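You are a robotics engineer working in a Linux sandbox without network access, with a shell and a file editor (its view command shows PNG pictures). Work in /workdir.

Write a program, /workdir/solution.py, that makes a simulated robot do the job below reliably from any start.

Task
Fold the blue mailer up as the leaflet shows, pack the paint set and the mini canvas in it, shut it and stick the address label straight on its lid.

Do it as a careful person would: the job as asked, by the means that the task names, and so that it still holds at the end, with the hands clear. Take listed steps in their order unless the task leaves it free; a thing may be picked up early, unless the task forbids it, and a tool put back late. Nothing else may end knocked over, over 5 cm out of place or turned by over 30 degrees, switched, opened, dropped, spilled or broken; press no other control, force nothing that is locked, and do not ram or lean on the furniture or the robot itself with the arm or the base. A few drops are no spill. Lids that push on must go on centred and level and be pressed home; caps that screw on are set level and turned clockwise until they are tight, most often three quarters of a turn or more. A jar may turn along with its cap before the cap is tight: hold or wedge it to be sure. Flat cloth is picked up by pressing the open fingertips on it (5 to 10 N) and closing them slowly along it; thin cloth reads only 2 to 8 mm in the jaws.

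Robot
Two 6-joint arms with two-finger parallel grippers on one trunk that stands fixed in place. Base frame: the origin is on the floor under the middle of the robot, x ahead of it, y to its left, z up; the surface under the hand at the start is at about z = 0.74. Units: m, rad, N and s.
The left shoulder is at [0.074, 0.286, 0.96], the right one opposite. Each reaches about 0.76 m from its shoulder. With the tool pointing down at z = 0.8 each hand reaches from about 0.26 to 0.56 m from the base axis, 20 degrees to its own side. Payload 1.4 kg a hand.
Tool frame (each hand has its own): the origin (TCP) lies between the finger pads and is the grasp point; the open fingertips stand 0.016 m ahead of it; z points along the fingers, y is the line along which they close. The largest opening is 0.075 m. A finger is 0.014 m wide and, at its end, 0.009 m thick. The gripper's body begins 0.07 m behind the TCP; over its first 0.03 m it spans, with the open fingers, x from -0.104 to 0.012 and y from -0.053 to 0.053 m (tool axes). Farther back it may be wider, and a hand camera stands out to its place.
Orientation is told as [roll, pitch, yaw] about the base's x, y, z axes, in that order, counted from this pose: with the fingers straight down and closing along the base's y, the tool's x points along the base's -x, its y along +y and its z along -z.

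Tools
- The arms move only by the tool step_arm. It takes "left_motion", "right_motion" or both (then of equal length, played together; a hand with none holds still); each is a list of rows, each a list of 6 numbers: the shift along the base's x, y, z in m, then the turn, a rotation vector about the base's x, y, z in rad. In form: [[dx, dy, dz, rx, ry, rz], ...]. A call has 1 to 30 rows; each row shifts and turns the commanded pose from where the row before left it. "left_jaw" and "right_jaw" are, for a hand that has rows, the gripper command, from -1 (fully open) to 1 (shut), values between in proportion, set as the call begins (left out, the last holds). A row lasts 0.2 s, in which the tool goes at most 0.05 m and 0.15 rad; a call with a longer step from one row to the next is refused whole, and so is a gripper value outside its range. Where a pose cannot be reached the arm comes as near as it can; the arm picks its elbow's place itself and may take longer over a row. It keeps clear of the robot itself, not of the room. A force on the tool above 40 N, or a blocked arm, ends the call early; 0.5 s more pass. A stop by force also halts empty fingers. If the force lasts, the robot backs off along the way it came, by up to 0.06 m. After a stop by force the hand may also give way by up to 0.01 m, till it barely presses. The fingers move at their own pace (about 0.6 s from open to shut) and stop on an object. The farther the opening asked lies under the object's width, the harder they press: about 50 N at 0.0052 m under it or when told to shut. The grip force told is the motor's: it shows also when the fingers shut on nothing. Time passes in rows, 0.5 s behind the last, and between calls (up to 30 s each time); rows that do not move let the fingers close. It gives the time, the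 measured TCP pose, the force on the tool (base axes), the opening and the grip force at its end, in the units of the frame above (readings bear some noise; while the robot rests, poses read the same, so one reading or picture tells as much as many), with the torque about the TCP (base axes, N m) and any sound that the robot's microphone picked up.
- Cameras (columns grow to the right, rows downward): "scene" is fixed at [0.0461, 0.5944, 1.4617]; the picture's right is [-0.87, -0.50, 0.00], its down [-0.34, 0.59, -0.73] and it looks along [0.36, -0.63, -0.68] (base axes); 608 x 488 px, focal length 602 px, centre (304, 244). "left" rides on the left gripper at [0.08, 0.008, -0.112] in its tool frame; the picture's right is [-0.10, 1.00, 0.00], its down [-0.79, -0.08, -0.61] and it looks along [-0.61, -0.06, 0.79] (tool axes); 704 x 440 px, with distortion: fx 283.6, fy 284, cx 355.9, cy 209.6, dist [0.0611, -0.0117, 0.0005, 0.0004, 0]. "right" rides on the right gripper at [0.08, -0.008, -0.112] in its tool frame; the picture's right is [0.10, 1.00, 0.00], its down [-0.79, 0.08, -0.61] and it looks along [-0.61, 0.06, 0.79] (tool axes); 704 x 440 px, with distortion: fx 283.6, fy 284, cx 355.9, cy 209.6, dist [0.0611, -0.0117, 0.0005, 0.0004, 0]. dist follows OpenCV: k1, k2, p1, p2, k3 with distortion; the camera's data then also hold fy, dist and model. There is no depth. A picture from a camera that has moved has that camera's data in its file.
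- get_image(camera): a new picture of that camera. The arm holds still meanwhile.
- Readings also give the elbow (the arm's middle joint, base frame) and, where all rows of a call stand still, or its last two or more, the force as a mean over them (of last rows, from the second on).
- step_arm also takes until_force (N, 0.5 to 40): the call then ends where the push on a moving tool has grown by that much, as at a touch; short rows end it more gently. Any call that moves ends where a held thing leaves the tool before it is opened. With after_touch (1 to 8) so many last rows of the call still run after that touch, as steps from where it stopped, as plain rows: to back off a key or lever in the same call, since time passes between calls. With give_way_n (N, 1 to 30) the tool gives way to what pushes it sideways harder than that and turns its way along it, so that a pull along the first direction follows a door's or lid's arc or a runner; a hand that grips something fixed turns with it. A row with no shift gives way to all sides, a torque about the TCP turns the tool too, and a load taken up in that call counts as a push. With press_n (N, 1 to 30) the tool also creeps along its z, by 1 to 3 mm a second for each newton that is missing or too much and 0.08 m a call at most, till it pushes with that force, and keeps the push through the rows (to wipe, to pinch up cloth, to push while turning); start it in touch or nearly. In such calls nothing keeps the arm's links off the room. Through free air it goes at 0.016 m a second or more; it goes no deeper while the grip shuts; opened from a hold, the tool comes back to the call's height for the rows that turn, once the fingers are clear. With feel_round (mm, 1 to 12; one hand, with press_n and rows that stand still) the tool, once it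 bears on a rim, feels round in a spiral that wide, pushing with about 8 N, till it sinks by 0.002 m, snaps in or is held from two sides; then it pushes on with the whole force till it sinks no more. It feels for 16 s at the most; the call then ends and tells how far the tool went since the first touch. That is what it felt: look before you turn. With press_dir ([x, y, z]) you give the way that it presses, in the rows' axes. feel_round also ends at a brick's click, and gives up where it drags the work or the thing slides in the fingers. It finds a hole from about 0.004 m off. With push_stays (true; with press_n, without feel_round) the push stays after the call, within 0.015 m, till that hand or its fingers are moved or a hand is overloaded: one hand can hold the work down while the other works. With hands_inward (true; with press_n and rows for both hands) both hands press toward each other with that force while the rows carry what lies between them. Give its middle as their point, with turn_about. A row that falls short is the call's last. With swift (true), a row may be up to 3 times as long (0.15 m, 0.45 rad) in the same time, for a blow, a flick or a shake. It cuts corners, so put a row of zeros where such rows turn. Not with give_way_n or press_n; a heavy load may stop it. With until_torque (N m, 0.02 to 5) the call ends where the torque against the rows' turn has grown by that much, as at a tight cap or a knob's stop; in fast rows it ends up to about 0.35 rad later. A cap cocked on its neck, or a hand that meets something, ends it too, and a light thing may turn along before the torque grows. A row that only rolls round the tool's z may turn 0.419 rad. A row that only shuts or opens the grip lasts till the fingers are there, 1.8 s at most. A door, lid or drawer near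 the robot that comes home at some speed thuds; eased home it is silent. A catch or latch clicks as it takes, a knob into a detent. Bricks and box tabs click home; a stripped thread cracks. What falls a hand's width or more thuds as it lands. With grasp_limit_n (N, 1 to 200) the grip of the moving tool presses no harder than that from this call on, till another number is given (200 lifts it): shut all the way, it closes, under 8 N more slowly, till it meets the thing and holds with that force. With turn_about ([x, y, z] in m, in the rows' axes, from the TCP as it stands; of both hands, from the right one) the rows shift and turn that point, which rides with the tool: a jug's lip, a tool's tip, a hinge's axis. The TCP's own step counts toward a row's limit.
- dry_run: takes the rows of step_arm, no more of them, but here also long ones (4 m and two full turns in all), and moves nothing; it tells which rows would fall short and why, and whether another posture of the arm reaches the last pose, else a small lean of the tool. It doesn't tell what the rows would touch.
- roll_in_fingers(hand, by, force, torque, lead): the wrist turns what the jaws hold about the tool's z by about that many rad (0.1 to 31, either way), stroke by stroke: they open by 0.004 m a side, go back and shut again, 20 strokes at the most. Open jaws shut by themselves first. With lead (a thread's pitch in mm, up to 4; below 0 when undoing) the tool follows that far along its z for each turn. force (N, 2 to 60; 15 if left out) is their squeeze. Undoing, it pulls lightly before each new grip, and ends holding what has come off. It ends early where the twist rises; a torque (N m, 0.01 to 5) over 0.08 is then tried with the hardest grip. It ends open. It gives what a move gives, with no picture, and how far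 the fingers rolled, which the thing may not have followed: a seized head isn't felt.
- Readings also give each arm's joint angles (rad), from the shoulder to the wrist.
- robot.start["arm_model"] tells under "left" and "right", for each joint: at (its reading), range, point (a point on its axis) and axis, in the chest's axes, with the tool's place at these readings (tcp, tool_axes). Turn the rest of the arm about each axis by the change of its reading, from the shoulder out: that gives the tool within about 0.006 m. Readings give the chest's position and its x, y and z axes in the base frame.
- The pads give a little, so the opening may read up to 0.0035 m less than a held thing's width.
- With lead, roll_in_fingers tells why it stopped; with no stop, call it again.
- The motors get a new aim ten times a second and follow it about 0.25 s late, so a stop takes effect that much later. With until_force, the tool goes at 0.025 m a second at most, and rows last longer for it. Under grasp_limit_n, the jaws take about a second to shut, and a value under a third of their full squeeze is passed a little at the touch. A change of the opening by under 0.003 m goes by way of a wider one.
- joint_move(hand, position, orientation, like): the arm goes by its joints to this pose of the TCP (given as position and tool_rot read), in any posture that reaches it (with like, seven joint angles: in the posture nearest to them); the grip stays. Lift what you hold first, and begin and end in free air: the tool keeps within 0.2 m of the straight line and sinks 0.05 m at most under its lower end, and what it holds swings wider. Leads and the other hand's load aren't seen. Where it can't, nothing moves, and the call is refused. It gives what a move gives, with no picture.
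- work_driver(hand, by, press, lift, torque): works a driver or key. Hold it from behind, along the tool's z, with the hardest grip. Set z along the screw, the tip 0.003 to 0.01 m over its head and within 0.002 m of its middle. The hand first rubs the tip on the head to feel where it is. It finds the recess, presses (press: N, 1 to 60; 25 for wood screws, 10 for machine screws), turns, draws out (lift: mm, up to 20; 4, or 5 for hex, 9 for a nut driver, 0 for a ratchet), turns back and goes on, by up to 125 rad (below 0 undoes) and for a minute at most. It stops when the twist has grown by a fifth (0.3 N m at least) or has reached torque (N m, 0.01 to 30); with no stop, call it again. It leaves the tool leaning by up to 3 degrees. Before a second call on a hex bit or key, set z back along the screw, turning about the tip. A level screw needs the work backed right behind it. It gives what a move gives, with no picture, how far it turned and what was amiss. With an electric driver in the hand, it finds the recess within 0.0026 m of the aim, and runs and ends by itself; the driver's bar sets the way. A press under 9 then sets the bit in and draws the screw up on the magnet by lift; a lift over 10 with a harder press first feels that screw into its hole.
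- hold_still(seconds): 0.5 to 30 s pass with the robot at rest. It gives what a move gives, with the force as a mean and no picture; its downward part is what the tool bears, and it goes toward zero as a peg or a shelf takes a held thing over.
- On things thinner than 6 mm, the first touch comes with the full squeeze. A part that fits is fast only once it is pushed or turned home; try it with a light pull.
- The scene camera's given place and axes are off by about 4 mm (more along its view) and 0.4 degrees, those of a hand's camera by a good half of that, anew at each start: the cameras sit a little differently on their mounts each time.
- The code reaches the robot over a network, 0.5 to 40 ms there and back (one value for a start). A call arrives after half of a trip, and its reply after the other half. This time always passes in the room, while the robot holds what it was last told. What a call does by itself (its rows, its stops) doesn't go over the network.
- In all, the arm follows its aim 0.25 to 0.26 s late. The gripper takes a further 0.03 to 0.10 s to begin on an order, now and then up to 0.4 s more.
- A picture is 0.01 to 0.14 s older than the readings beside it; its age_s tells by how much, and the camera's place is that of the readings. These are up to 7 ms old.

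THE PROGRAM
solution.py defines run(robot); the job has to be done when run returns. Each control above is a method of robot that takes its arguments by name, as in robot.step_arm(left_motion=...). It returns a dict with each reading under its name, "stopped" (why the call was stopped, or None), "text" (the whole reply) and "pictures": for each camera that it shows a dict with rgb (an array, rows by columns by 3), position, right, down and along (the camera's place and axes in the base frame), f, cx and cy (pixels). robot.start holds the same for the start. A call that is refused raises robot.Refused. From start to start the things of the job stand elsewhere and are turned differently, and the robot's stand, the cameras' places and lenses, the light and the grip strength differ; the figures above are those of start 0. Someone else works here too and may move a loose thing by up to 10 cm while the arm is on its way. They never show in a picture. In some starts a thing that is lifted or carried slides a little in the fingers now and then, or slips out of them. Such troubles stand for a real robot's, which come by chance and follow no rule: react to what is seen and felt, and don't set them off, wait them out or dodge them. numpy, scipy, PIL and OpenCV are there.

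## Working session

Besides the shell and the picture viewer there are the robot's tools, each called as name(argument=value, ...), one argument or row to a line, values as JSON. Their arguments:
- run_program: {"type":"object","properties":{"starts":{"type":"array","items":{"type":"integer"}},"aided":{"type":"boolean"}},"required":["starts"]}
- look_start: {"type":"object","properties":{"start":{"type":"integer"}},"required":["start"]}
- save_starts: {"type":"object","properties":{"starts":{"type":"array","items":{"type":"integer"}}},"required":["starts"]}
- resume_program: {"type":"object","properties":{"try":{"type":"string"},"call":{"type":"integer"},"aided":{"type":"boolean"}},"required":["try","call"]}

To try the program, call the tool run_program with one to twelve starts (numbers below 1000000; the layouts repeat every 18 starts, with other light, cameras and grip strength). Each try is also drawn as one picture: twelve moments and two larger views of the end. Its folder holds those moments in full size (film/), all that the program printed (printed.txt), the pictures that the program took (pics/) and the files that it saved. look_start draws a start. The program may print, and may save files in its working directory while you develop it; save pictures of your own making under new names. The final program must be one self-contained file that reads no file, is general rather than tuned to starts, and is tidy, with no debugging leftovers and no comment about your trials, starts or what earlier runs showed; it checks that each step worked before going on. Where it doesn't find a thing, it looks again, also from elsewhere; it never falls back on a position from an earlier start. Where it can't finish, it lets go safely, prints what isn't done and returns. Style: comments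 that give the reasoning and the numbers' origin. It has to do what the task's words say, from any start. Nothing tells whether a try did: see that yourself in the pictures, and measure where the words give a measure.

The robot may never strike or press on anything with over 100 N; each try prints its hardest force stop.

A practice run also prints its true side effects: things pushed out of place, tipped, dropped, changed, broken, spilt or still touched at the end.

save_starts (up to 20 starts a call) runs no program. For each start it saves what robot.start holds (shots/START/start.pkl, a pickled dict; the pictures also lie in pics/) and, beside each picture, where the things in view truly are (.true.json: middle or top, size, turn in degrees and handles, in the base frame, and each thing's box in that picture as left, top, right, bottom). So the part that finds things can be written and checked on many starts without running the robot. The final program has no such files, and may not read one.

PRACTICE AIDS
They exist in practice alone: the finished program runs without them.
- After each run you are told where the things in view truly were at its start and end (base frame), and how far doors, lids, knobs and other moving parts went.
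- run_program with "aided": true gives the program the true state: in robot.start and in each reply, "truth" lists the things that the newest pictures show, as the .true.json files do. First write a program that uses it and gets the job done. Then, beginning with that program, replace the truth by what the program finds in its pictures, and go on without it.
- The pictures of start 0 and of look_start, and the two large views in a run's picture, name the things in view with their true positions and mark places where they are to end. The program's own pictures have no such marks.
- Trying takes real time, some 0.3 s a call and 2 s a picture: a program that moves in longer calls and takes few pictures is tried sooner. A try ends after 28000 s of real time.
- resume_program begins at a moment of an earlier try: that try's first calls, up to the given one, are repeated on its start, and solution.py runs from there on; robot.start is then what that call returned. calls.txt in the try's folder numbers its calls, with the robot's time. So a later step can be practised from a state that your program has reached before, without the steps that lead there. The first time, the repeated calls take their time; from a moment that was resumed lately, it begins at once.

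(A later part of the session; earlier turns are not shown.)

```bash
cd /workdir && cat src/mailer.py src/bench.py
```

```text
def make_panels():
    """name: (parent, a point on the crease, the way from the crease into the panel, outline), on the flat blank (m).

    The sizes were measured on pictures of the blank. A name's second part is the side: 1 right, -1 left.
    """
    tuck = [(73.6, 203), (73.7, 235), (71, 243), (66.3, 249.3), (59.6, 253.5), (52, 255.3)]
    front = [(85, -49), (85, -108.2), (10, -108.2), (7, -101)]
    table = {"floor": (None, (0, 0), (0, 1), box_corners(-88.4, 88.4, -49, 49)),
             "front": ("floor", (0, -49), (0, -1), [(-u, v) for u, v in front] + [(0, -98)] + front[::-1]),
             "back": ("floor", (0, 49), (0, 1), box_corners(-85, 85, 49, 108.2)),
             "lid": ("back", (0, 108.2), (0, 1), box_corners(-78.5, 78.5, 108.2, 203)),
             "tuck": ("lid", (0, 203), (0, 1), tuck + [(-u, v) for u, v in tuck[::-1]])}
    ear = [(85, 52), (128, 52), (131, 55), (131, 89.8), (105.6, 104.4), (85, 105.6)]
    wing = [(77, 109.5), (90, 113.2), (103, 121.2), (116, 134.3), (128, 150), (128, 177.4), (77, 196)]
    for s in (1, -1):
        sides = {"front ear": ("front", 85, [(u, -v) for u, v in ear[::-1]]),
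                 "back ear": ("back", 85, ear),
                 "wing": ("lid", 77, wing),
                 "outer": ("floor", 88.4, box_corners(88.4, 147.3, -50.3, 50.3)),
                 "top": (("outer", s), 147.3, box_corners(147.3, 154.1, -46, 46)),
                 "inner": (("top", s), 154.1, [(154.1, -46), (212, -43), (212, 43), (154.1, 46)])}
        for name, (parent, crease, outline) in sides.items():
            table[name, s] = (parent, (s * crease, 0), (s, 0), [(s * u, v) for u, v in outline[::s]])
    return {name: (parent, np.array([*at, 500 * CARD]) / 1000, np.array([*way, 0.0]), np.array(outline) / 1000)
            for name, (parent, at, way, outline) in table.items()}


def hull_sides(outline):
    corners = outline[ConvexHull(outline).vertices]
    along = np.roll(corners, -1, 0) - corners
    normals = np.c_[along[:, 1], -along[:, 0]] / np.linalg.norm(along, axis=1)[:, None]
    return normals, dot(normals, corners)


def along_outline(outline, step):
    points = [np.linspace(a, b, int(np.linalg.norm(b - a) / step) + 1, endpoint=False)
              for a, b in zip(outline, np.roll(outline, -1, 0))]
    return np.pad(np.vstack(points), ((0, 0), (0, 1)), constant_values=CARD / 2)


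HEIGHT = 62   # mm, of the side walls
PANELS = make_panels()
SIDES = {name: hull_sides(panel[3]) for name, panel in PANELS.items()}
EDGES = {name: along_outline(panel[3], 0.025) for name, panel in PANELS.items()}


class Mailer:
    """Where the floor lies and how far each crease is folded (degrees; 0 flat, 90 as in the shut box)."""

    def __init__(self, T, angles=None):
        self.T = T
        self.angles = {name: 0.0 for name in PANELS} | (angles or {})
        self.frames = {"floor": T}

    def folded(self, angles):
        return Mailer(self.T, self.angles | angles)

    def moved(self, T):
        return Mailer(on_table(*T[:2, 3], yaw_of(T)), self.angles)

    def own(self):
        """The same in its own frame."""
        return Mailer(np.eye(4), self.angles)

    def frame(self, name):
        """The pose that takes a panel's points from the flat blank to where they are now."""
        if name not in self.frames:
            parent, at, way, _ = PANELS[name]
            self.frames[name] = self.frame(parent) @ turn_about(at, cross(way, EZ), math.radians(self.angles[name]))
        return self.frames[name]

    def slope(self, name):
        """A panel's angle with those of the parallel creases before it."""
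        parent, _, way, _ = PANELS[name]
        return self.angles[name] + (self.slope(parent) if parent != "floor" and way @ PANELS[parent][2] > 0 else 0)

    def locked(self, side):
        return self.slope(("inner", side)) > 250

    def at(self, name, u, v, w=1.5):
        """A point given in mm on the flat blank; w is 0 on the outer face and 3 on the inner."""
        return apply(self.frame(name), np.array([u, v, w]) / 1000)

    def way(self, name, u, v, w):
        return self.frame(name)[:3, :3] @ unit([u, v, w])

    def crease(self, name, along=0):
        """A frame on a panel's crease, fixed to its parent: x outward, y along the crease, z to the inner face."""
        parent, at, way, outline = PANELS[name]
        side = cross(EZ, way)
        return self.frame(parent) @ pose(at + along / 1000 * np.abs(side), np.c_[way, side, EZ])

    def gap(self, balls, skip=()):
        """The distance between some balls and the panels; a little short off their corners."""
        gaps = []
        for name in PANELS:
            if name not in skip:
                p = apply(inv(self.frame(name)), balls[..., :3])
                normals, offsets = SIDES[name]
                beside = np.maximum((p[..., :2] @ normals.T - offsets).max(-1), 0)
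                gaps.append((np.hypot(beside, p[..., 2] - CARD / 2) - CARD / 2 - balls[..., 3]).min(-1))
        return np.min(gaps, 0)

    def rims(self):
        """Points along the edges of all panels, as balls."""
        points = np.vstack([apply(self.frame(name), EDGES[name]) for name in PANELS])
        return np.c_[points, np.zeros(len(points))]

    def touching(self, name, u, v, axes, face=-1, level=False):
        """The tool pose with the shut fingers at (u, v) and just on a panel's outer (-1) or inner (1) face."""
        F = self.frame(name)
        T = with_tip(self.at(name, u, v, 1.5 + 1.5 * face), axes)
        p = apply(inv(F) @ T, FINGER_EDGES)
        outline = PANELS[name][3]
        over = ((p[:, :2] >= outline.min(0)) & (p[:, :2] <= outline.max(0))).all(1)
        depth = (CARD / 2 - face * (p[over, 2] - CARD / 2)).max()
        away = F[:3, 2] * [1, 1, not level]
        return shifted(T, face * depth * away / (away @ away))

    def grasping(self, name, u, v, flip, tilt=0):
        """The tool pose with the jaws across a panel, coming over its free edge, tilted in the panel's plane."""
        F = self.frame(name)[:3, :3]
        return tool(self.at(name, u, v), -F @ rot(math.radians(tilt) * EZ) @ PANELS[name][2], flip * F[:, 2])

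    def leaning(self, toward, lean, facing):
        """Tool axes: the fingers' flat side faces one way, then the wrist leans toward another (degrees from u)."""
        axis = rot(math.radians(toward) * EZ) @ EY
        return self.T[:3, :3] @ rot(math.radians(lean) * axis) @ rot(math.radians(facing - 180) * EZ) @ DOWN


def crease_moment(length, angle, most=0):
    """What a crease pushes back with (N m) at this angle, when it has been folded that far or to most before."""
    # Measured: the card keeps 0.565 of every degree beyond 13, and springs with 3 N m a radian and metre.
    return 3.0 * length * math.radians(angle - 0.565 * max(0, max(angle, most) - 13))


class Bench:
    """The robot with what it knows of the table and the mailer."""

    def __init__(self, rig):
        self.rig, self.arms = rig, list(rig.arms.values())
        self.room, self.mailer = Room.unseen(), Mailer(np.eye(4))
        self.things = *self.goods, self.label = loose_things()

    def survey(self):
        blank, views = calibrate(self)
        self.mailer = Mailer(blank)
        for thing in self.things:
            if thing.find(views) < 0.35:
                raise Trouble(f"the {thing.name} isn't to be seen")
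        self.room = Room.mapped(views, blank, [thing.box() for thing in self.things])
        self.note_things()

    def note_things(self, without=None):
        self.room.set_things([thing.box() for thing in self.things if thing is not without and not thing.packed])

    def other(self, arm):
        return self.rig.right if arm is self.rig.left else self.rig.left

    def clear(self, arm, poses, shape):
        """The clearance of each pose from the room, the robot and the mailer."""
        balls = arm.kin.shape(np.array(poses), shape)
        other = self.other(arm)
        beside = other.kin.shape(other.aim, hand_shape(other.opening))
        return np.min([self.room.gap(balls), self.mailer.gap(balls), [gap_between(b, beside) for b in balls]], 0)

    def travel(self, arm, target, width=None):
        """To a pose through free air: by the joints, lifted and drawn back as far as it takes."""
        kin, shape = arm.kin, np.vstack([hand_shape(max(arm.opening, width or 0)), arm.load])
        command, end = arm.solve(target)
        if kin.margin(end) < 0:
            raise Trouble(f"the {arm.hand} hand can't reach {np.round(target[:3, 3], 3)}")
        start = kin.posture(arm.command)
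        start = arm.q if np.isnan(start).any() else start
        share = np.linspace(0, 1, 21)
        joints = start + share[:, None] * (end - start)
        direct = [kin.forward(q)[0] for q in joints]
        corrections = np.array([between(arm.aim @ inv(direct[0]), target @ inv(command), s) for s in share])
        bulge = np.minimum(1, 5 * np.minimum(share, 1 - share))
        best = (-np.inf, None)
        for up, back, out in DETOURS:
            bent = kin.posture(np.array([shifted(T, b * np.array([-back, arm.side * out, up]))
                                         for b, T in zip(bulge, direct)]))
            if np.isnan(bent).any():
                continue
            bent = np.clip(bent, np.minimum(joints, kin.range[:, 0] + 0.06), np.maximum(joints, kin.range[:, 1] - 0.06))
            path = np.array([kin.forward(q)[0] for q in bent])
            gaps = self.clear(arm, corrections @ path, shape)
            spare = (gaps - np.minimum(0.02, np.interp(share, [0, 0.2, 0.8, 1], [gaps[0], 0.02, 0.02, gaps[-1]]))).min()
            if spare > best[0] + 0.002 and bent[1:-1, 2].min() > 0.5:
                best = (spare, path)
            if best[0] > -0.002:
                break
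        if best[0] < -0.018:
            raise Trouble(f"the {arm.hand} hand finds no free way")
        rows = [arm.correction(kin.posture(T)) @ T for T in thinned(best[1], 0.25)[:-1]]
        self.rig.play({arm: rows + [target]}, None if width is None else {arm: width})
        self.rig.settle(arm)

    def park(self, *arms):
        for arm in arms or self.arms:
            if np.linalg.norm(arm.aim - parked(arm)) > 0.01:
                self.travel(arm, parked(arm))

    def slide(self, arm, way, stations):
        """Takes hold of the mailer and slides it through some stations."""
        rig, start, width = self.rig, stations[0], way.how[1]
        above, grasp = way.poses
        self.park(self.other(arm))
        self.travel(arm, start @ above, width)
        rig.move({arm: start @ grasp}, speed=0.1)
        if way.presses:
            rig.move({arm: arm.loaded(start @ grasp, -8 * EZ)}, speed=0.05)
            rig.play({arm: [arm.loaded(T, -8 * EZ) for T in thinned([S @ grasp for S in stations], 0.08)]})
            self.mailer = self.mailer.moved(arm.now() @ inv(grasp))
        else:
            rig.grip({arm: 0}, grasp_limit_n=30)
            if 0.001 < arm.opening < 0.013:
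                rig.play({arm: thinned([shifted(S @ grasp, 0.006 * EZ) for S in stations] + [stations[-1] @ grasp], 0.12)})
                self.mailer = self.mailer.moved(stations[-1])
            rig.grip({arm: width})
        rig.move({arm: self.mailer.T @ above}, speed=0.15)

    def arrange(self, steps):
        """Slides the mailer, if need be, to where one of some steps can be done; gives that step and its plan."""
        for attempt in range(8):
            choices = [Choice(step, self) for step in steps]
            here, step = max(((c.best(0), c.step) for c in choices), key=lambda o: o[0][0])
            if here[0] > (GOOD if attempt == 0 else 0.009):
                return step, here[1:]
            routes = Routes(self)
            reached = np.flatnonzero(np.isfinite(routes.cost))
            # A sample of the stations will do; it is densest near by.
            odds = np.random.default_rng(attempt).random(len(reached)) * (routes.cost[reached] + 20)
            reached = reached[np.argsort(np.where(reached == routes.first, 0, odds))[:2500]]
            for choice in choices:
                choice.weigh(routes.stations[reached])
            # A station counts by the steps that it serves well, less the trouble of getting there.
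            worth = lambda value: np.where(value > TIGHT, np.minimum(value / (1.5 * GOOD), 1) ** 2, 0)
            total = lambda worths: worths.max(0) + 0.25 * worths.sum(0)
            hope = total(np.array([worth(c.value) for c in choices])) - routes.cost[reached] / 300
            best = (-np.inf, None, None)
            for k in np.argsort(-hope)[:400]:
                if hope[k] < best[0] + 0.03:
                    break
                values = np.array([c.best(k)[0] for c in choices])
                score = total(worth(values)) - routes.cost[reached[k]] / 300
                if values.max() > TIGHT and score > best[0]:
                    best = (score, reached[k], values)
            if best[1] is None:
                if self.make_room(0.25):
                    continue
                raise Trouble("there is no room to " + steps[0].name)
            if best[1] == routes.first:
                return step, here[1:]
            debug('station', routes.stations[best[1]][:2, 3], round(math.degrees(yaw_of(routes.stations[best[1]]))), best[2] * 1000, routes.cost[best[1]])
            (arm, way), stations, _ = routes.first_stroke(best[1])
            try:
                self.slide(arm, way, stations)
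            except Trouble as trouble:
                debug('!!', trouble)
                self.withdraw(arm)
            self.look(arm)
        raise Trouble("the mailer can't be brought into place to " + steps[0].name)

    def do(self, steps):
        """Does some steps in the order that their places suggest, each until the mailer shows that it has worked."""
        tries = dict.fromkeys(steps, 0)
        while steps := [step for step in steps if not step.done(self.mailer, tries[step])]:
            step = max(steps, key=tries.get)
            if tries[step] >= 5:
                raise Trouble("it didn't work to " + step.name)
            step, (arm, way, holder, hold) = self.arrange(steps)
            debug('--', step.name, arm.hand, way.how, hold and hold.how)
            tries[step] += 1
            step.failures += ((arm, way.how, self.mailer.T),)
            try:
                if holder is None:
                    self.park(self.other(arm))
                step.run(self, arm, way, holder, hold)
            except Trouble as trouble:
                debug('!!', trouble)
                self.withdraw(arm, self.other(arm))
                self.look(arm)

    def grasps_on(self, thing):
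        """For each arm and tilt of the hand with which a thing can be picked up: the clearance and the grasp."""
        self.note_things(without=thing)
        found = {}
        for arm, tilt, flip in itertools.product(self.arms, (0, -12, 12, -24, 24, -36, 36), (1, -1)):
            G = thing.T @ thing.grasp(flip, tilt)
            way = Way([shifted(G, 0.075 * EZ), G], hand_shape(2 * thing.half[1] + 0.02), None)
            gap = min(way.clearance(arm, np.eye(4)[None], self.room, True)[0],
                      self.mailer.gap(placed(way.poses, upper(way.shape, 0.006))).min() + 0.004)
            if gap > found.get((arm, tilt), (TIGHT,))[0]:
                found[arm, tilt] = (gap, G)
        self.note_things()
        return found

    def carry(self, thing, arm, flip, tilt, goal, lift):
        """Picks a thing up and sets it down at goal, coming down from lift above it."""
        rig, width = self.rig, 2 * thing.half[1]
        _, G = self.grasps_on(thing).get((arm, tilt), (0, None))
        if G is None:
            raise Trouble(f"the {thing.name} can't be got at")
        self.travel(arm, shifted(G, 0.075 * EZ), min(0.075, width + 0.024))
        before = thing.T
        self.find_again(thing, arm)
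        change = inv(before) @ thing.T
        change = change @ pose(axes=rot(np.pi * (change[0, 0] < 0) * EZ))
        if np.linalg.norm(change[:3, 3]) > 0.015 or abs(yaw_of(change)) > 0.15:
            raise Trouble(f"the {thing.name} has been moved")
        G = before @ change @ inv(before) @ G
        rig.move({arm: [shifted(G, 0.04 * EZ), G]}, speed=0.1)
        rig.play({arm: [arm.aim] * 5}, {arm: 0}, grasp_limit_n=30)
        held = lambda: abs(arm.opening - width + 0.001) < 0.004
        try:
            if held():
                rig.move({arm: shifted(G, 0.075 * EZ)}, speed=0.12)
            if held():
                arm.load = placed(inv(G) @ thing.T, np.pad(np.vstack([thing.outline, thing.outline / 2]), ((0, 0), (0, 2))))
                self.note_things(without=thing)
                G = goal @ thing.grasp(flip, tilt)
                self.travel(arm, shifted(G, lift * EZ))
            if held():
                rig.move({arm: [shifted(G, 0.015 * EZ)]}, speed=0.1)
                rig.move({arm: G}, speed=0.04)
            if not held():
                raise Trouble(f"the {thing.name} isn't in the hand")
            rig.grip({arm: width + 0.008})
            rig.move({arm: shifted(G, lift * EZ)}, speed=0.12)
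            thing.T = goal
        finally:
            arm.load = arm.load[:0]
            self.find_again(thing, arm)

    def move_aside(self, thing):
        """Carries a thing that is in the way to the edge of where the hands reach."""
        thing.moved_aside = True
        for _ in range(3):
            grasps = self.grasps_on(thing)
            self.note_things(without=thing)
            places = np.array([on_table(x, y, yaw) for x, y, yaw in itertools.product(
                np.arange(0.22, 0.56, 0.02), np.arange(-0.6, 0.6, 0.02), np.radians(np.arange(0, 180, 30)))])
            rim = np.pad(np.vstack([thing.outline * 1.3, thing.outline * [0, 1.8]]), ((0, 0), (0, 2)))
            spots = placed(places, rim)
            free = np.minimum(self.room.gap(spots, "card"), self.mailer.gap(spots) - 0.03)
            places = places[self.room.bears(spots) & (free > 0.02)]
            # The mailer is worked on midway between the shoulders.
            far = np.minimum(np.abs(places[:, 1, 3] + 0.05), 0.42) - 0.1 * np.linalg.norm(places[:, :2, 3] - thing.T[:2, 3], axis=1)
            best = (-np.inf,)
            for ((arm, tilt), (gap, _)), flip in itertools.product(grasps.items(), (1, -1)):
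                G = thing.grasp(flip, tilt)
                gaps = Way([shifted(G, 0.075 * EZ), G], OPEN_HAND, None).clearance(arm, places, self.room, True)
                worth = np.where(gaps > GOOD, far + 5 * min(gap, GOOD) + np.minimum(gaps, 0.03) - 5e-4 * abs(tilt), -np.inf)
                if len(worth) and worth.max() > best[0]:
                    best = (worth.max(), arm, flip, tilt, places[worth.argmax()])
            self.note_things()
            if len(best) == 1:
                return
            debug('aside', thing.name, thing.T[:2, 3], best[1].hand, best[2:4], best[4][:2, 3])
            try:
                self.park(self.other(best[1]))
                return self.carry(thing, *best[1:], 0.075)
            except Trouble as trouble:
                debug('!!', trouble)
                self.withdraw(best[1])

    def make_room(self, within):
        """Moves the thing aside that is nearest to the mailer, if any is within some distance."""
        gaps = {thing: self.mailer.gap(placed(thing.T, np.pad(along_outline(thing.outline, 0.01), ((0, 0), (0, 1)))))
                for thing in self.goods if not thing.moved_aside and not thing.packed}
        near = [thing for thing in sorted(gaps, key=gaps.get) if gaps[thing] < within]
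        for thing in near[:1]:
            self.move_aside(thing)
        return bool(near)

    def withdraw(self, *arms):
        """Lets go and draws the hands back out the way their fingers point, as far as they can."""
        for arm in arms:
            with contextlib.suppress(Trouble):
                if arm.aim[2, 3] < TABLE + 0.2:
                    self.rig.move({arm: arm.now()}, speed=0.1)
        for arm in sorted(arms, key=lambda arm: arm.opening > 0.001):
            if arm.aim[2, 3] < TABLE + 0.2:
                with contextlib.suppress(Trouble):
                    if 0.001 < arm.opening < 0.03:
                        self.rig.grip({arm: 0.03})
                        self.rig.move({arm: arm.now()}, speed=0.1)
                options = [shifted(arm.aim, length * unit(up * EZ - arm.aim[:3, 2]))
                           for length in (0.11, 0.08, 0.05, 0.02) for up in (0, 0.4, 1, 10)]
                with contextlib.suppress(Trouble, StopIteration):
                    self.rig.move({arm: next(T for T in options if arm.room(T) > 0.002)}, speed=0.1)

    def press(self, arm, hold, force):
        """Holds the mailer down with shut fingertips."""
        above, T = self.mailer.T @ hold.poses
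        other = self.other(arm)
        if min(gap_between(arm.kin.shape(P, SHUT_HAND), other.kin.shape(other.aim, OPEN_HAND)) for P in (above, T)) < 0.04:
            self.park(other)
        self.travel(arm, above, 0)
        self.rig.move({arm: shifted(T, -0.012 * T[:3, 2])}, speed=0.15)
        self.rig.move({arm: [shifted(T, -0.003 * EZ), arm.loaded(T, -force * EZ)]}, speed=0.06)
        arm.retreat = [T, above]

    def let_go(self, arm):
        self.rig.move({arm: arm.retreat}, speed=0.15)


# Ways round: how far up, back to the robot and out to the arm's own side; the shortest first.
DETOURS = sorted(itertools.product((0, 0.03, 0.06, 0.1, 0.15), (0, 0.04, 0.08, -0.04), (0, 0.06, 0.12)),
                 key=np.linalg.norm)


def thinned(poses, speed):
    """Rows at a steady speed along closely spaced poses."""
    length = np.cumsum([0] + [rows_between(A, B, speed) + 1e-6 for A, B in zip(poses, poses[1:])])
    places = np.interp(np.linspace(0, length[-1], math.ceil(length[-1]) + 1)[1:], length, np.arange(len(poses)))
    return [between(poses[min(int(s), len(poses) - 2)], poses[min(int(s), len(poses) - 2) + 1],
                    s - min(int(s), len(poses) - 2)) for s in places]
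```

```bash
cd /workdir && cat src/plan.py src/pack.py
```

```text
class Room:
    """The table and how far each point above it is from the things that stand there."""
    CELL = 0.007
    CORNER = np.array([0.0, -0.77, TABLE])
    SHAPE, LEVELS = (130, 220), 80

    def __init__(self, heights, table):
        self.heights, self.table = heights, table
        layers = [self.cells() + level * self.CELL * EZ for level in range(self.LEVELS)]

        def field(distance):
            return np.dstack([np.float32(distance(points)) for points in layers])

        plate = field(trunk_distance)
        # What else each kind of thing must keep off: a hand that works alone has the other arm parked beside it.
        # The shelf's size includes the margin that the robot keeps with its hands, which the card doesn't need.
        self.robot = {"card": plate + 0.012, "hand": plate} | {
            hand: np.minimum(plate, field(lambda p: box_distance(p, pose([0.19, -side * 0.41, 1.17]), [0.18, 0.085, 0.21])))
            for hand, side in zip(HANDS, (1, -1))}
        self.set_things([])

    @classmethod
    def unseen(cls):
        """The room before it is mapped: the table's loose things are up to 0.08 m high, leaflets stand at its back."""
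        x = cls.cells()[..., 0]
        return cls(np.clip(3 * (x - 0.48), 0.08, 0.35), x > 0)

    @classmethod
    def mapped(cls, views, blank, boxes):
        """From pictures of the table with the flat blank and some known loose things on it."""
        cells = cls.cells()
        wood, free = [camera.shows("wood") for camera in views], [1 - camera.hidden for camera in views]

        def shows_table(z):
            """Whether about half of the pictures show the table behind each cell at this height."""
            seen, in_view = (sum(table_map(camera, np.float32(image), cls.CELL, cls.CORNER[:2], cls.SHAPE, TABLE + z)
                                 for camera, image in zip(views, images)) for images in (wood, free))
            return seen > np.maximum(0.9, 0.42 * in_view)

        bare = ndimage.binary_opening(shows_table(0), np.ones((3, 3)))
        # The table is square to the robot; its front and its left end are where most of the wood stops.
        rows, columns = np.flatnonzero(bare.sum(1) > 25), np.flatnonzero(bare.sum(0) > 15)
        table = np.zeros(cls.SHAPE, bool)
        table[rows[0] + 1:, :columns[-1]] = True
        flat = apply(inv(blank), cells)
        known = bare | ~table | np.array([[cv2.pointPolygonTest(OUTLINE.astype(np.float32), p[:2], True) > -0.012
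                                           for p in row] for row in flat])
        for T, half in boxes:
            known |= (np.abs(apply(inv(T), cells))[..., :2] < half[:2] + 0.012 + half[2]).all(-1)
        known = ~ndimage.binary_opening(~known, np.ones((3, 3)), border_value=1)
        # Where no table shows past a thing, it is a leaflet, which leans back by 1 in 3.
        behind = cells[..., 0] - np.maximum.accumulate(np.where(known, cells[..., 0], 0), 0)
        heights = np.where(known, 0, np.minimum(0.01 + 3 * behind, 0.4))
        for z in np.arange(0.22, 0.01, -0.02):
            heights[~known & shows_table(z)] = z
        return cls(heights, table)

    @classmethod
    def cells(cls):
        return np.dstack([*(np.indices(cls.SHAPE) * cls.CELL + cls.CORNER[:2, None, None]), np.full(cls.SHAPE, TABLE)])

    def set_things(self, boxes):
        """Adds loose things, each a pose and its half sizes, to what stands fixed."""
        heights = self.heights.copy()
        for T, half in boxes:
            under = (np.abs(apply(inv(T), self.cells()))[..., :2] < half[:2]).all(-1)
            heights[under] = np.maximum(heights[under], T[2, 3] + half[2] - TABLE)
        free = (np.arange(self.LEVELS) + 0.5) * self.CELL > heights[..., None]
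        field = np.float32((ndimage.distance_transform_edt(free) - 0.5) * self.CELL)
        self.fields = {kind: np.minimum(field, near).ravel() for kind, near in self.robot.items()}

    def index(self, points, axis):
        cell = ((points[..., axis] - self.CORNER[axis]) / self.CELL + 0.5).astype(np.int32)
        return np.clip(cell, 0, (*self.SHAPE, self.LEVELS)[axis] - 1)

    def gap(self, balls, kind="hand"):
        flat = (self.index(balls, 0) * self.SHAPE[1] + self.index(balls, 1)) * self.LEVELS + self.index(balls, 2)
        return (self.fields[kind][flat] - balls[..., 3]).min(-1)

    def bears(self, points):
        return self.table[self.index(points, 0), self.index(points, 1)].all(-1)


# A clearance of GOOD covers what the arms' calibration and their sag leave open; under TIGHT nothing is tried.
GOOD, TIGHT = 0.014, 0.005


class Way:
    """One hand's part in a step: key poses in the mailer's frame, the first of them in free air."""

    def __init__(self, poses, shape, how, cost=0.0, presses=False, only=None, shared=slice(None)):
        self.poses, self.shape, self.how, self.cost = np.array(poses), shape, how, cost
        self.presses = presses   # on the card, so that the table must be under its last pose
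        self.only = only         # the arm that it is for, if not for both
        self.shared = shared     # the poses at which the other hand is there too

    def clearance(self, arm, stations, room, alone):
        T = stations[:, None] @ self.poses
        gap = np.where((room.bears(T[:, -1:, :3, 3]) | (not self.presses)) & (self.only in (None, arm)), 1.0, -1.0)
        for k in range(len(self.poses)):
            ok = gap > TIGHT
            gap[ok] = np.minimum(gap[ok], arm.reach(T[ok, k]))
        for k in range(len(self.poses)):
            ok = gap > TIGHT
            balls = arm.kin.shape(T[ok, k], self.shape[OUTERMOST])
            gap[ok] = np.minimum(gap[ok], room.gap(balls, arm.hand if alone else "hand"))
        return gap


class Step:
    """Something to be done to the mailer. It offers ways for the working hand and for one that holds."""
    name = ""
    support = [(0, 0)]   # places on the blank (mm) that need the table under them
    failures = ()        # the arm, the way and the station of each try that didn't work

    def ways(self, m):
        raise NotImplementedError

    def holds(self, m):
        return None

    def states(self, m):
        return [m]


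class Choice:
    """The best way of doing a step, for each of many places of the mailer (stations)."""

    def __init__(self, step, bench):
        self.step, self.m, self.room, self.arms = step, bench.mailer.own(), bench.room, bench.arms
        self.ways, self.holds = step.ways(self.m), step.holds(self.m)
        self.weigh(bench.mailer.T[None])

    def weigh(self, stations):
        step, m, room, self.stations = self.step, self.m, self.room, stations
        self.space = np.where(room.bears(placed(stations, np.pad(step.support, ((0, 0), (0, 2))) / 1000)), 1.0, -1.0)
        for state in step.states(m):
            # The card may come nearer to things than a hand may: where it lies is known better.
            self.space = np.minimum(self.space, mailer_gap(state, stations, room) + 0.008)
        self.work = self.values(self.ways, self.space > TIGHT, room, self.holds is None)
        for arm, how, T in step.failures:
            # What has failed at about this station is left as a last resort, and that arm is trusted less there.
            near = np.linalg.norm((stations - T)[:, :2] @ [[0.1, 0], [0, 0], [0, 0], [0, 1]], axis=(1, 2)) < 0.04
            share = np.where(near, np.array([[0.15 if way.how == how else 0.7] for way in self.ways] or 1), 1)
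            values = self.work[self.arms.index(arm)]
            values[:] = np.minimum(values, TIGHT + share * (values - TIGHT))
        self.value = self.work.max((0, 1))
        if self.holds is not None:
            self.hold = self.values(self.holds, self.value > TIGHT, room, False)
            self.value = np.minimum(self.work.max(1), self.hold.max(1)[::-1]).max(0)

    def values(self, ways, wanted, room, alone):
        """Clearance less cost, by arm, way and station."""
        out = np.full((2, max(1, len(ways)), len(wanted)), -1, np.float32)
        for (a, arm), (w, way) in itertools.product(enumerate(self.arms), enumerate(ways)):
            gap = np.minimum(way.clearance(arm, self.stations[wanted], room, alone), self.space[wanted])
            out[a, w, wanted] = np.minimum(gap, 2 * GOOD) - way.cost
        return out

    def best(self, k):
        """At one station: the value, the working arm and its way, the holding arm and its way."""
        best = (-1.0, None, None, None, None)
        S = self.stations[k]
        for flat in np.argsort(-self.work[..., k], None)[:12]:
            a, w = np.unravel_index(flat, self.work.shape[:2])
            value = self.work[a, w, k]
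            if value <= max(best[0], TIGHT):
                break
            arm, way, other = self.arms[a], self.ways[w], self.arms[1 - a]
            if self.holds is None:
                return value, arm, way, None, None
            swept = arm.kin.shape(S @ way.poses[way.shared], way.shape).reshape(-1, 4)
            small, large = swept[swept[:, 3] < 0.01], swept[swept[:, 3] >= 0.01]
            tree = cKDTree(small[:, :3])
            for h in np.argsort(-self.hold[1 - a, :, k])[:40]:
                if self.hold[1 - a, h, k] <= max(best[0], TIGHT):
                    break
                balls = other.kin.shape(S @ self.holds[h].poses[-1], SHUT_HAND)
                distance, nearest = tree.query(balls[:, :3])
                # The robot itself keeps its hands 0.012 m apart.
                apart = min((distance - balls[:, 3] - small[nearest, 3]).min() - 0.007, gap_between(large, balls) - 0.003)
                both = min(value, self.hold[1 - a, h, k], apart)
                if both > best[0]:
                    best = (both, arm, way, other, self.holds[h])
        return best


def mailer_gap(m, stations, room):
    """How far the mailer is from the things on the table, and from the robot, at each station."""
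    gaps, rims = [], m.rims()
    for part in np.array_split(stations, len(stations) // 2000 + 1):
        gaps.append(room.gap(placed(part, rims), "card"))
    return np.concatenate(gaps)


def handles(m):
    """Holds by which the mailer can be slid about: on standing flaps and walls, or with both fingertips on the card."""
    spots = [("front", u, -84) for u in (-35, 35)] + [("tuck", 0, 232)]
    spots += [(("inner", s), s * 188, 0) for s in (1, -1)] + [(("wing", s), s * 104, 160) for s in (1, -1)]
    spots = [(name, u, v) for name, u, v in spots if 55 < m.slope(name) < 110 and m.at(name, u, v)[2] < 0.075]
    spots += [(("outer", s), s * 125, -10) for s in (1, -1) if m.locked(s)]
    ways = []
    for (name, u, v), flip, tilt in itertools.product(spots, (1, -1), (0, -20, 20) if len(spots) < 4 else (0,)):
        # The jaws come down nearer to upright than the flap stands, and turn it that far.
        turn = np.clip(88 - m.slope(name), -8, 18)
        G, own = m.folded({name: m.angles[name] + turn}).grasping(name, u, v, flip, tilt), [name]
        if name[0] == "outer":
            G, own = shifted(G, 0.0034 * m.way(name, 0, 0, 1)), [key for key in PANELS if key[1] == name[1]]
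        poses, width = [shifted(G, -0.055 * G[:3, 2]), G], 0.028 + 0.001 * abs(turn)
        if m.gap(placed(np.array(poses), hand_shape(width)), own).min() > 0.005:
            # A pull on the front wall could bend it open again while nothing holds it.
            ways.append(Way(poses, hand_shape(width), (name, width), abs(tilt) * 1e-4 + 0.002 * (name == "front")))
    if not ways:
        shut = m.slope("lid") > 170
        for name, v in [("lid", 156)] if shut else [("floor", 0), ("lid", 156)] if m.angles["back"] < 10 else []:
            for facing in range(0, 360, 90):
                G = with_tip(m.at(name, 0, v, 0 if shut else 3), m.leaning(0, 0, facing))
                ways.append(Way([shifted(G, 0.04 * EZ), G], OPEN_HAND, (name, 0.065), presses=True))
    return ways


class Routes:
    """The stations that the mailer can be slid to, with what it takes to get there."""
    STEP = (0.015, 0.015, math.radians(7.5))
    REGRASP = 25   # as costly as so many steps

    def __init__(self, bench):
        m, room = bench.mailer.own(), bench.room
        here = np.r_[bench.mailer.T[:2, 3], yaw_of(bench.mailer.T)]
        spans = [np.arange(min(0, round((low - at) / step)), max(0, round((high - at) / step)) + 1)
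                 for at, step, low, high in zip(here, self.STEP, (0.2, -0.34), (0.54, 0.22))] + [np.arange(48)]
        index = np.stack(np.meshgrid(*spans, indexing="ij"), -1)
        places = here + index.reshape(-1, 3) * self.STEP
        stations = np.array([on_table(0, 0, yaw) for yaw in places[:48, 2]])[index[..., 2].ravel()]
        stations[:, :2, 3] = places[:, :2]
        first = np.flatnonzero(~index.reshape(-1, 3).any(1))[0]
        gap = mailer_gap(m, stations, room)
        middle = placed(stations, np.array([[0, 0.02, 0, 0], [0, 0.06, 0, 0]]))
        free = (gap >= min(0.004, gap[first])) & room.bears(middle)
        free[first] = True
        number = np.where(free, np.cumsum(free) - 1, -1).reshape(index.shape[:3])
        self.stations, self.gap, self.first, n = stations[free], gap[free], number.ravel()[first], free.sum()
        self.grasps = [(arm, way) for arm in bench.rig.arms.values() for way in handles(m)]
        # One layer of the graph for the mailer let go, and one for each grasp.
        padded = np.pad(number, ((1, 1), (1, 1), (0, 0)), constant_values=-1)
        steps = [(np.roll(padded, d, (0, 1, 2))[1:-1, 1:-1][number >= 0], np.linalg.norm(d))
                 for d in itertools.product((-1, 0, 1), repeat=3) if d > (0, 0, 0)]
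        near = np.clip(1 - self.gap / 0.015, 0, 2) * 6
        edges = [(np.zeros(0, np.int32),) * 3]
        for layer, (arm, way) in enumerate(self.grasps, 1):
            reach = way.clearance(arm, self.stations, room, True)
            ok = reach > 0.01
            a = np.flatnonzero(ok)
            edges.append((np.int32(a), np.int32(a + layer * n), self.REGRASP * (0.5 + 100 * way.cost) + 0 * a))
            for b, length in steps:
                a = np.flatnonzero(ok & (b >= 0) & ok[b])
                edges.append((np.int32(a + layer * n), np.int32(b[a] + layer * n), length * (1 + near[a] + near[b[a]])))
        a, b, cost = map(np.concatenate, zip(*edges))
        graph = sparse.csr_matrix((cost, (a, b)), shape=(n * (len(self.grasps) + 1),) * 2)
        cost, self.before = dijkstra(graph, False, self.first, True)
        self.cost = cost[:n]

    def first_stroke(self, goal):
        """The grasp and the stations of the first part of the way to a station, and whether that is all of it."""
        nodes, n = [goal], len(self.stations)
        while nodes[-1] != self.first:
            nodes.append(self.before[nodes[-1]])
        stroke = list(itertools.takewhile(lambda node: node >= n, nodes[-2::-1]))
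        return self.grasps[stroke[0] // n - 1], self.stations[np.array(stroke) % n], len(stroke) == len(nodes) - 2


class BendTuck(Step):
    """Pinches the tuck flap again and bends it forward, while it keeps the lid down."""
    name = "bend the tuck flap"
    BEND = [(-75, 75), (-92, 110), (-92, 128)]   # lid, tuck flap
    LET_GO = (-66, 82)

    def done(self, m, tries):
        return m.angles["tuck"] > 58

    def states(self, m):
        return [m, m.folded({"lid": self.BEND[0][0], "tuck": 40}), m.folded({"lid": self.BEND[-1][0], "tuck": 90})]

    def holds(self, m):
        slants = [(0, 0)] + list(itertools.product(range(180, 361, 30), (10, 20)))
        return floor_holds(m, [m], [("floor", u, -22) for u in (-35, 0, 35)], slants, (0, 180)) + rim_holds(m, [m], (-35,))

    def pinching(self, m, lid, tuck, u, flip, tilt):
        return m.folded({"lid": lid, "tuck": tuck}).grasping("tuck", u, 217, flip, tilt)

    def ways(self, m):
        ways = []
        for how in itertools.product((-25, 25), (1, -1), (0, -15, 15)):
            # The jaws come over the flap nearly upright, and turn it that far as they shut.
            keys = [(m.angles["lid"], max(m.angles["tuck"], 75 - m.slope("lid")))] + self.BEND + [self.LET_GO]
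            poses = [self.pinching(m, *key, *how) for key in keys]
            gap = min(m.folded({"lid": lid}).gap(placed(T, upper(SHUT_HAND, 0.01)), ["tuck"]) for T, (lid, _) in zip(poses, keys))
            if gap > 0.004:
                poses = [poses[0] @ pose([0, 0, -0.06])] + poses + [poses[-1] @ pose([0, 0, -0.06])]
                ways.append(Way(poses, AJAR_HAND, how, max(0, 0.01 - gap) + 1e-4 * abs(how[2])))
        return ways

    def run(self, bench, arm, way, holder, hold):
        rig, m, poses = bench.rig, bench.mailer, list(bench.mailer.T @ way.poses)
        bench.press(holder, hold, 18)
        bench.travel(arm, poses[0], 0.07)
        rig.move({arm: poses[1]}, speed=0.1)
        rig.play({arm: [arm.aim] * 6}, {arm: 0}, grasp_limit_n=200)
        if not 0.001 < arm.opening < 0.007:
            raise Trouble("the jaws missed the tuck flap")
        lid, tuck = self.BEND[-1]
        bent, twist = m.folded({"lid": lid}), crease_moment(0.147, tuck - 15)
        last = arm.loaded(poses[-3], 1.5 * twist / 0.095 * bent.way("lid", 0, 0, -1), bent.at("lid", way.how[0], 203),
                          twist * m.T[:3, 0])
        rig.move({arm: poses[2:-3] + [last]}, speed=0.08)
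        rig.wait(10)
        debug_look(bench, arm, "tuck")
        rig.move({arm: poses[-2]}, speed=0.08)
        rig.grip({arm: 0.03})
        rig.move({arm: poses[-1]}, speed=0.15)
        bench.let_go(holder)
        bench.look(arm)


class Pack(Step):
    """Lays a thing lengthwise into the middle of the box, on what is there already."""

    def __init__(self, bench, thing, level):
        self.bench, self.thing, self.name = bench, thing, f"pack the {thing.name}"
        self.place = pose([0, 0.001, CARD + level])

    def done(self, m, tries):
        return self.thing.packed

    def ways(self, m):
        ways = []
        for (arm, tilt), (gap, _) in self.bench.grasps_on(self.thing).items():
            for flip in (1, -1):
                G = self.place @ self.thing.grasp(flip, tilt)
                poses = np.array([shifted(G, 0.075 * EZ), shifted(G, 0.03 * EZ), G])
                shape = hand_shape(2 * self.thing.half[1] + 0.008)
                inside = m.gap(placed(poses, upper(shape, 0.01))).min()
                if inside > -0.001:   # the box gives way to a finger that grazes it
                    ways.append(Way(poses, shape, (flip, tilt), max(0, GOOD - gap) / 2 + 1e-4 * abs(tilt), only=arm))
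        return ways

    def run(self, bench, arm, way, *_):
        bench.carry(self.thing, arm, *way.how, bench.mailer.T @ self.place, 0.075)
        bench.look(arm)


class Shut(Step):
    """One finger brings the lid over; with the other it pinches the tuck flap in and takes it past the front wall."""
    name = "shut the lid"
    ON_LID, ON_FLAP = 35, 26   # mm from the flap's crease
    # The lid's slope and the flap's angle. From 107 degrees on, the flap's edge passes inside the front wall.
    TUCK = [(136, 95), (138, 110), (138, 122), (148, 122), (159, 118)]

    def done(self, m, tries):
        return m.slope("lid") > 174

    def closing(self, m, slope, tuck=None):
        return m.folded({"lid": slope - m.angles["back"], "tuck": m.angles["tuck"] if tuck is None else tuck})

    def states(self, m):
        return [m] + [self.closing(m, slope) for slope in (90, 135)] + [self.closing(m, 180, 90)]

    def holds(self, m):
        return rim_holds(m, self.states(m), (-25, 0, 25))

    def jaws(self, m, u, flip, tilt, slope, tuck=None, lean=None, width=0.075):
        """The hand's pose and opening with the rear finger on the lid; with no lean given, the other is on the flap."""
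        m = self.closing(m, slope, tuck)
        tip = m.at("lid", u, 203 - self.ON_LID, 0)
        if lean is None:
            chord = tip - m.at("tuck", u, 203 + self.ON_FLAP, 0)
            back, width = unit(chord), np.linalg.norm(chord)
        else:
            back = m.T[:3, :3] @ rot(-math.radians(lean) * EX) @ EY
            # While the lid hangs back, it is its free end that the finger touches.
            tip = tip + max(0, (m.at("lid", u, 204.5, 0) - tip) @ back) * back
        up = cross(m.T[:3, 0], back)
        return tool(tip - back * width / 2, -rot(math.radians(tilt) * back) @ up, flip * back), width

    def stroke(self, m, *how):
        rest = m.slope("lid")
        keys = [(slope, None, 22) for slope in np.linspace(min(rest - 8, 120), 134, 6)] + [(135, None)] + self.TUCK
        stroke = [self.jaws(m, *how, *key) for key in keys]
        return stroke + [self.jaws(m, *how, *key) for key in [(160, None, 2, stroke[-1][1]), (160, None, 2), (180, None, 0)]]

    def ways(self, m):
        ways = []
        for how in itertools.product((-25, 25), (1, -1), (0, -15, 15)):
            poses = [T for T, _ in self.stroke(m, *how)]
            poses = [poses[0] @ pose([0, 0, -0.07])] + [poses[k] for k in (0, 3, 5, 6, 9, 11, -1)]
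            ways.append(Way(poses + [shifted(poses[-1], 0.05 * EZ)], OPEN_HAND, how, 1e-4 * abs(how[2])))
        return ways

    def run(self, bench, arm, way, holder, hold):
        rig, m = bench.rig, bench.mailer
        stroke = self.stroke(m, *way.how)
        bench.press(holder, hold, 16)
        bench.travel(arm, m.T @ way.poses[0], 0.075)
        rig.move({arm: [T for T, _ in stroke[:6]]}, speed=0.08)
        debug_look(bench, arm, "over")
        for T, width in stroke[6:-1]:
            rig.move({arm: T}, speed=0.06, jaws={arm: width}, grasp_limit_n=40)
            debug_look(bench, arm, "tuck", round(width * 1000))
        for force in (0, 10, 20):
            rig.move({arm: arm.loaded(stroke[-1][0], -force * EZ, m.at("floor", way.how[0], 49 - 95 + self.ON_LID, HEIGHT))}, speed=0.05)
            debug_look(bench, arm, "home", force)
        rig.move({arm: m.T @ way.poses[-1]}, speed=0.1)
        bench.let_go(holder)
        bench.look(arm)


class StickLabel(Step):
    """Peels the label off its feeder by its free end and lays it on the lid, where the other hand pins it."""
    name = "stick the label on"
    SPOT = np.array([0.018, 0.0015, HEIGHT / 1000])   # as the leaflet draws it
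    PINCH, EDGE = -0.024, -0.014   # along the label: the fingertips, and the feeder's edge, where it bends
    # While it is laid, the fingertips' height and how far they fall back, so that the far end stays where it lands.
    LAY = [(0.075, -0.018), (0.05, -0.018), (0.034, -0.016), (0.02, -0.008), (0.009, -0.002), (0.003, 0)]

    def __init__(self, bench, turn):
        self.bench, self.label, self.place = bench, bench.label, pose(self.SPOT, rot(math.radians(turn) * EZ))

    def done(self, m, tries):
        return self.label.packed

    def pinching(self, aside, bend, flip):
        """In the label's frame: the hand comes from one side by some degrees and bends the end up by some more."""
        R = rot(-math.radians(bend) * EX)
        return tool(self.EDGE * EY + R @ ((self.PINCH - self.EDGE) * EY), R @ rot(math.radians(aside) * EZ) @ EY, flip * R @ EZ)

    def picks(self):
        """For each arm and angle of the hand on the label: the clearance and the grasp."""
        bench, found = self.bench, {}
        bench.note_things(without=self.label)
        for arm, aside, flip, bend in itertools.product(bench.arms, (0, 20, -20, 40, -40), (1, -1), (30, 40, 50, 60)):
            G = shifted(self.label.T, self.label.height * EZ) @ self.pinching(aside, bend, flip)
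            way = Way([G @ pose([0, 0, -0.03]), G, shifted(G, 0.08 * EZ)], AJAR_HAND, None)
            gap = min(way.clearance(arm, np.eye(4)[None], bench.room, True)[0], 2 * GOOD) - 5e-5 * bend
            feeder = box_distance(placed(G, upper(AJAR_HAND, 0.02))[:, :3], *self.label.box()).min()
            if feeder > 0.008 and gap > found.get((arm, aside, flip), (0.002,))[0]:
                found[arm, aside, flip] = (gap, G)
        bench.note_things()
        return found

    def holds(self, m):
        spot = apply(self.place, 0.012 * EY)
        slants = [(0, 0)] + list(itertools.product(math.degrees(yaw_of(self.place)) + np.arange(0, 181, 45), (15, 30)))
        keys = list(itertools.product([None], slants, range(0, 360, 45)))
        return clear_holds(m, [m], keys, [standing_on(spot, m.leaning(*slant, facing)) for _, slant, facing in keys], 0.05)

    def ways(self, m):
        ways = []
        for ((arm, aside, flip), (gap, _)), bend in itertools.product(self.picks().items(), (35, 50)):
            G = self.pinching(aside, bend, flip)
            poses = [self.place @ shifted(G, (up + 0.005 * (bend < 40)) * EZ - back * EY) for up, back in self.LAY]
            away = shifted(poses[-1], -0.035 * self.place[:3, 1] + 0.004 * EZ)
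            if m.gap(placed(poses[-1], upper(SHUT_HAND, 0.025))) > 0.002:
                ways.append(Way(poses + [away, shifted(away, 0.05 * EZ)], SHUT_HAND, (aside, flip, bend),
                                max(0, GOOD - gap) / 2 + 5e-5 * abs(aside), only=arm, shared=slice(-3, None)))
        return ways

    def run(self, bench, arm, way, holder, hold):
        rig, label, poses = bench.rig, self.label, list(bench.mailer.T @ way.poses)
        bench.park(holder)
        G = self.picks()[(arm, *way.how[:2])][1]
        bench.note_things(without=label)
        bench.travel(arm, shifted(G @ pose([0, 0, -0.03]), 0.03 * EZ), 0.036)
        bench.note_things()
        rig.move({arm: [G @ pose([0, 0, -0.03]), G]}, speed=0.05)
        rig.play({arm: [arm.aim] * 6}, {arm: 0}, grasp_limit_n=20)
        out = -label.T[:3, 1]
        rig.move({arm: [shifted(G, way * out + up * EZ) for way, up in ((0.005, 0.015), (-0.005, 0.04), (-0.01, 0.08))]},
                 speed=0.04)
        arm.load = np.array([[0, 0, 0.035, 0.01], [0, 0, 0.06, 0.015]])
        bench.travel(arm, poses[0])
        arm.load = arm.load[:0]
        label_note(bench, arm, 'above')
        rig.move({arm: poses[1:-2]}, speed=0.04)
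        label_note(bench, arm, 'laid')
        bench.press(holder, hold, 9)
        label_note(bench, arm, 'pinned')
        rig.move({arm: shifted(arm.aim, 0.003 * EZ)}, jaws={arm: 0.008})
        rig.move({arm: poses[-2]}, speed=0.02)
        label_note(bench, arm, 'back')
        rig.move({arm: poses[-1]}, speed=0.1)
        bench.let_go(holder)
        label_note(bench, arm, 'free')
        label.packed = True
        bench.look(holder)


class SmoothLabel(Step):
    """Dabs the label down all over."""
    name = "press the label down"

    def done(self, m, tries):
        return tries > 0

    def ways(self, m):
        return [Way([with_tip(StickLabel.SPOT + [0, v, up], m.leaning(0, 0, facing))
                     for v, up in ((0, 0.05), (-0.03, 0), (0.03, 0))], OPEN_HAND, facing) for facing in (90, 270)]

    def run(self, bench, arm, way, *_):
        rig, (above, first, last) = bench.rig, bench.mailer.T @ way.poses
        bench.travel(arm, above, 0.034)
        for width, shares in ((0.034, np.linspace(0.05, 0.95, 5)), (0.01, np.linspace(0.95, 0.05, 5))):
            dabs = [between(first, last, share) for share in shares]
            rig.move({arm: [P for T in dabs for P in (shifted(T, 0.008 * EZ), shifted(T, -0.002 * EZ),
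                                                      *[arm.loaded(T, -6 * EZ)] * 3, shifted(T, 0.008 * EZ))]},
                     speed=0.05, jaws={arm: width})
        rig.move({arm: above}, speed=0.15)
        label_note(bench, arm, 'smooth')
        bench.look(arm)
```

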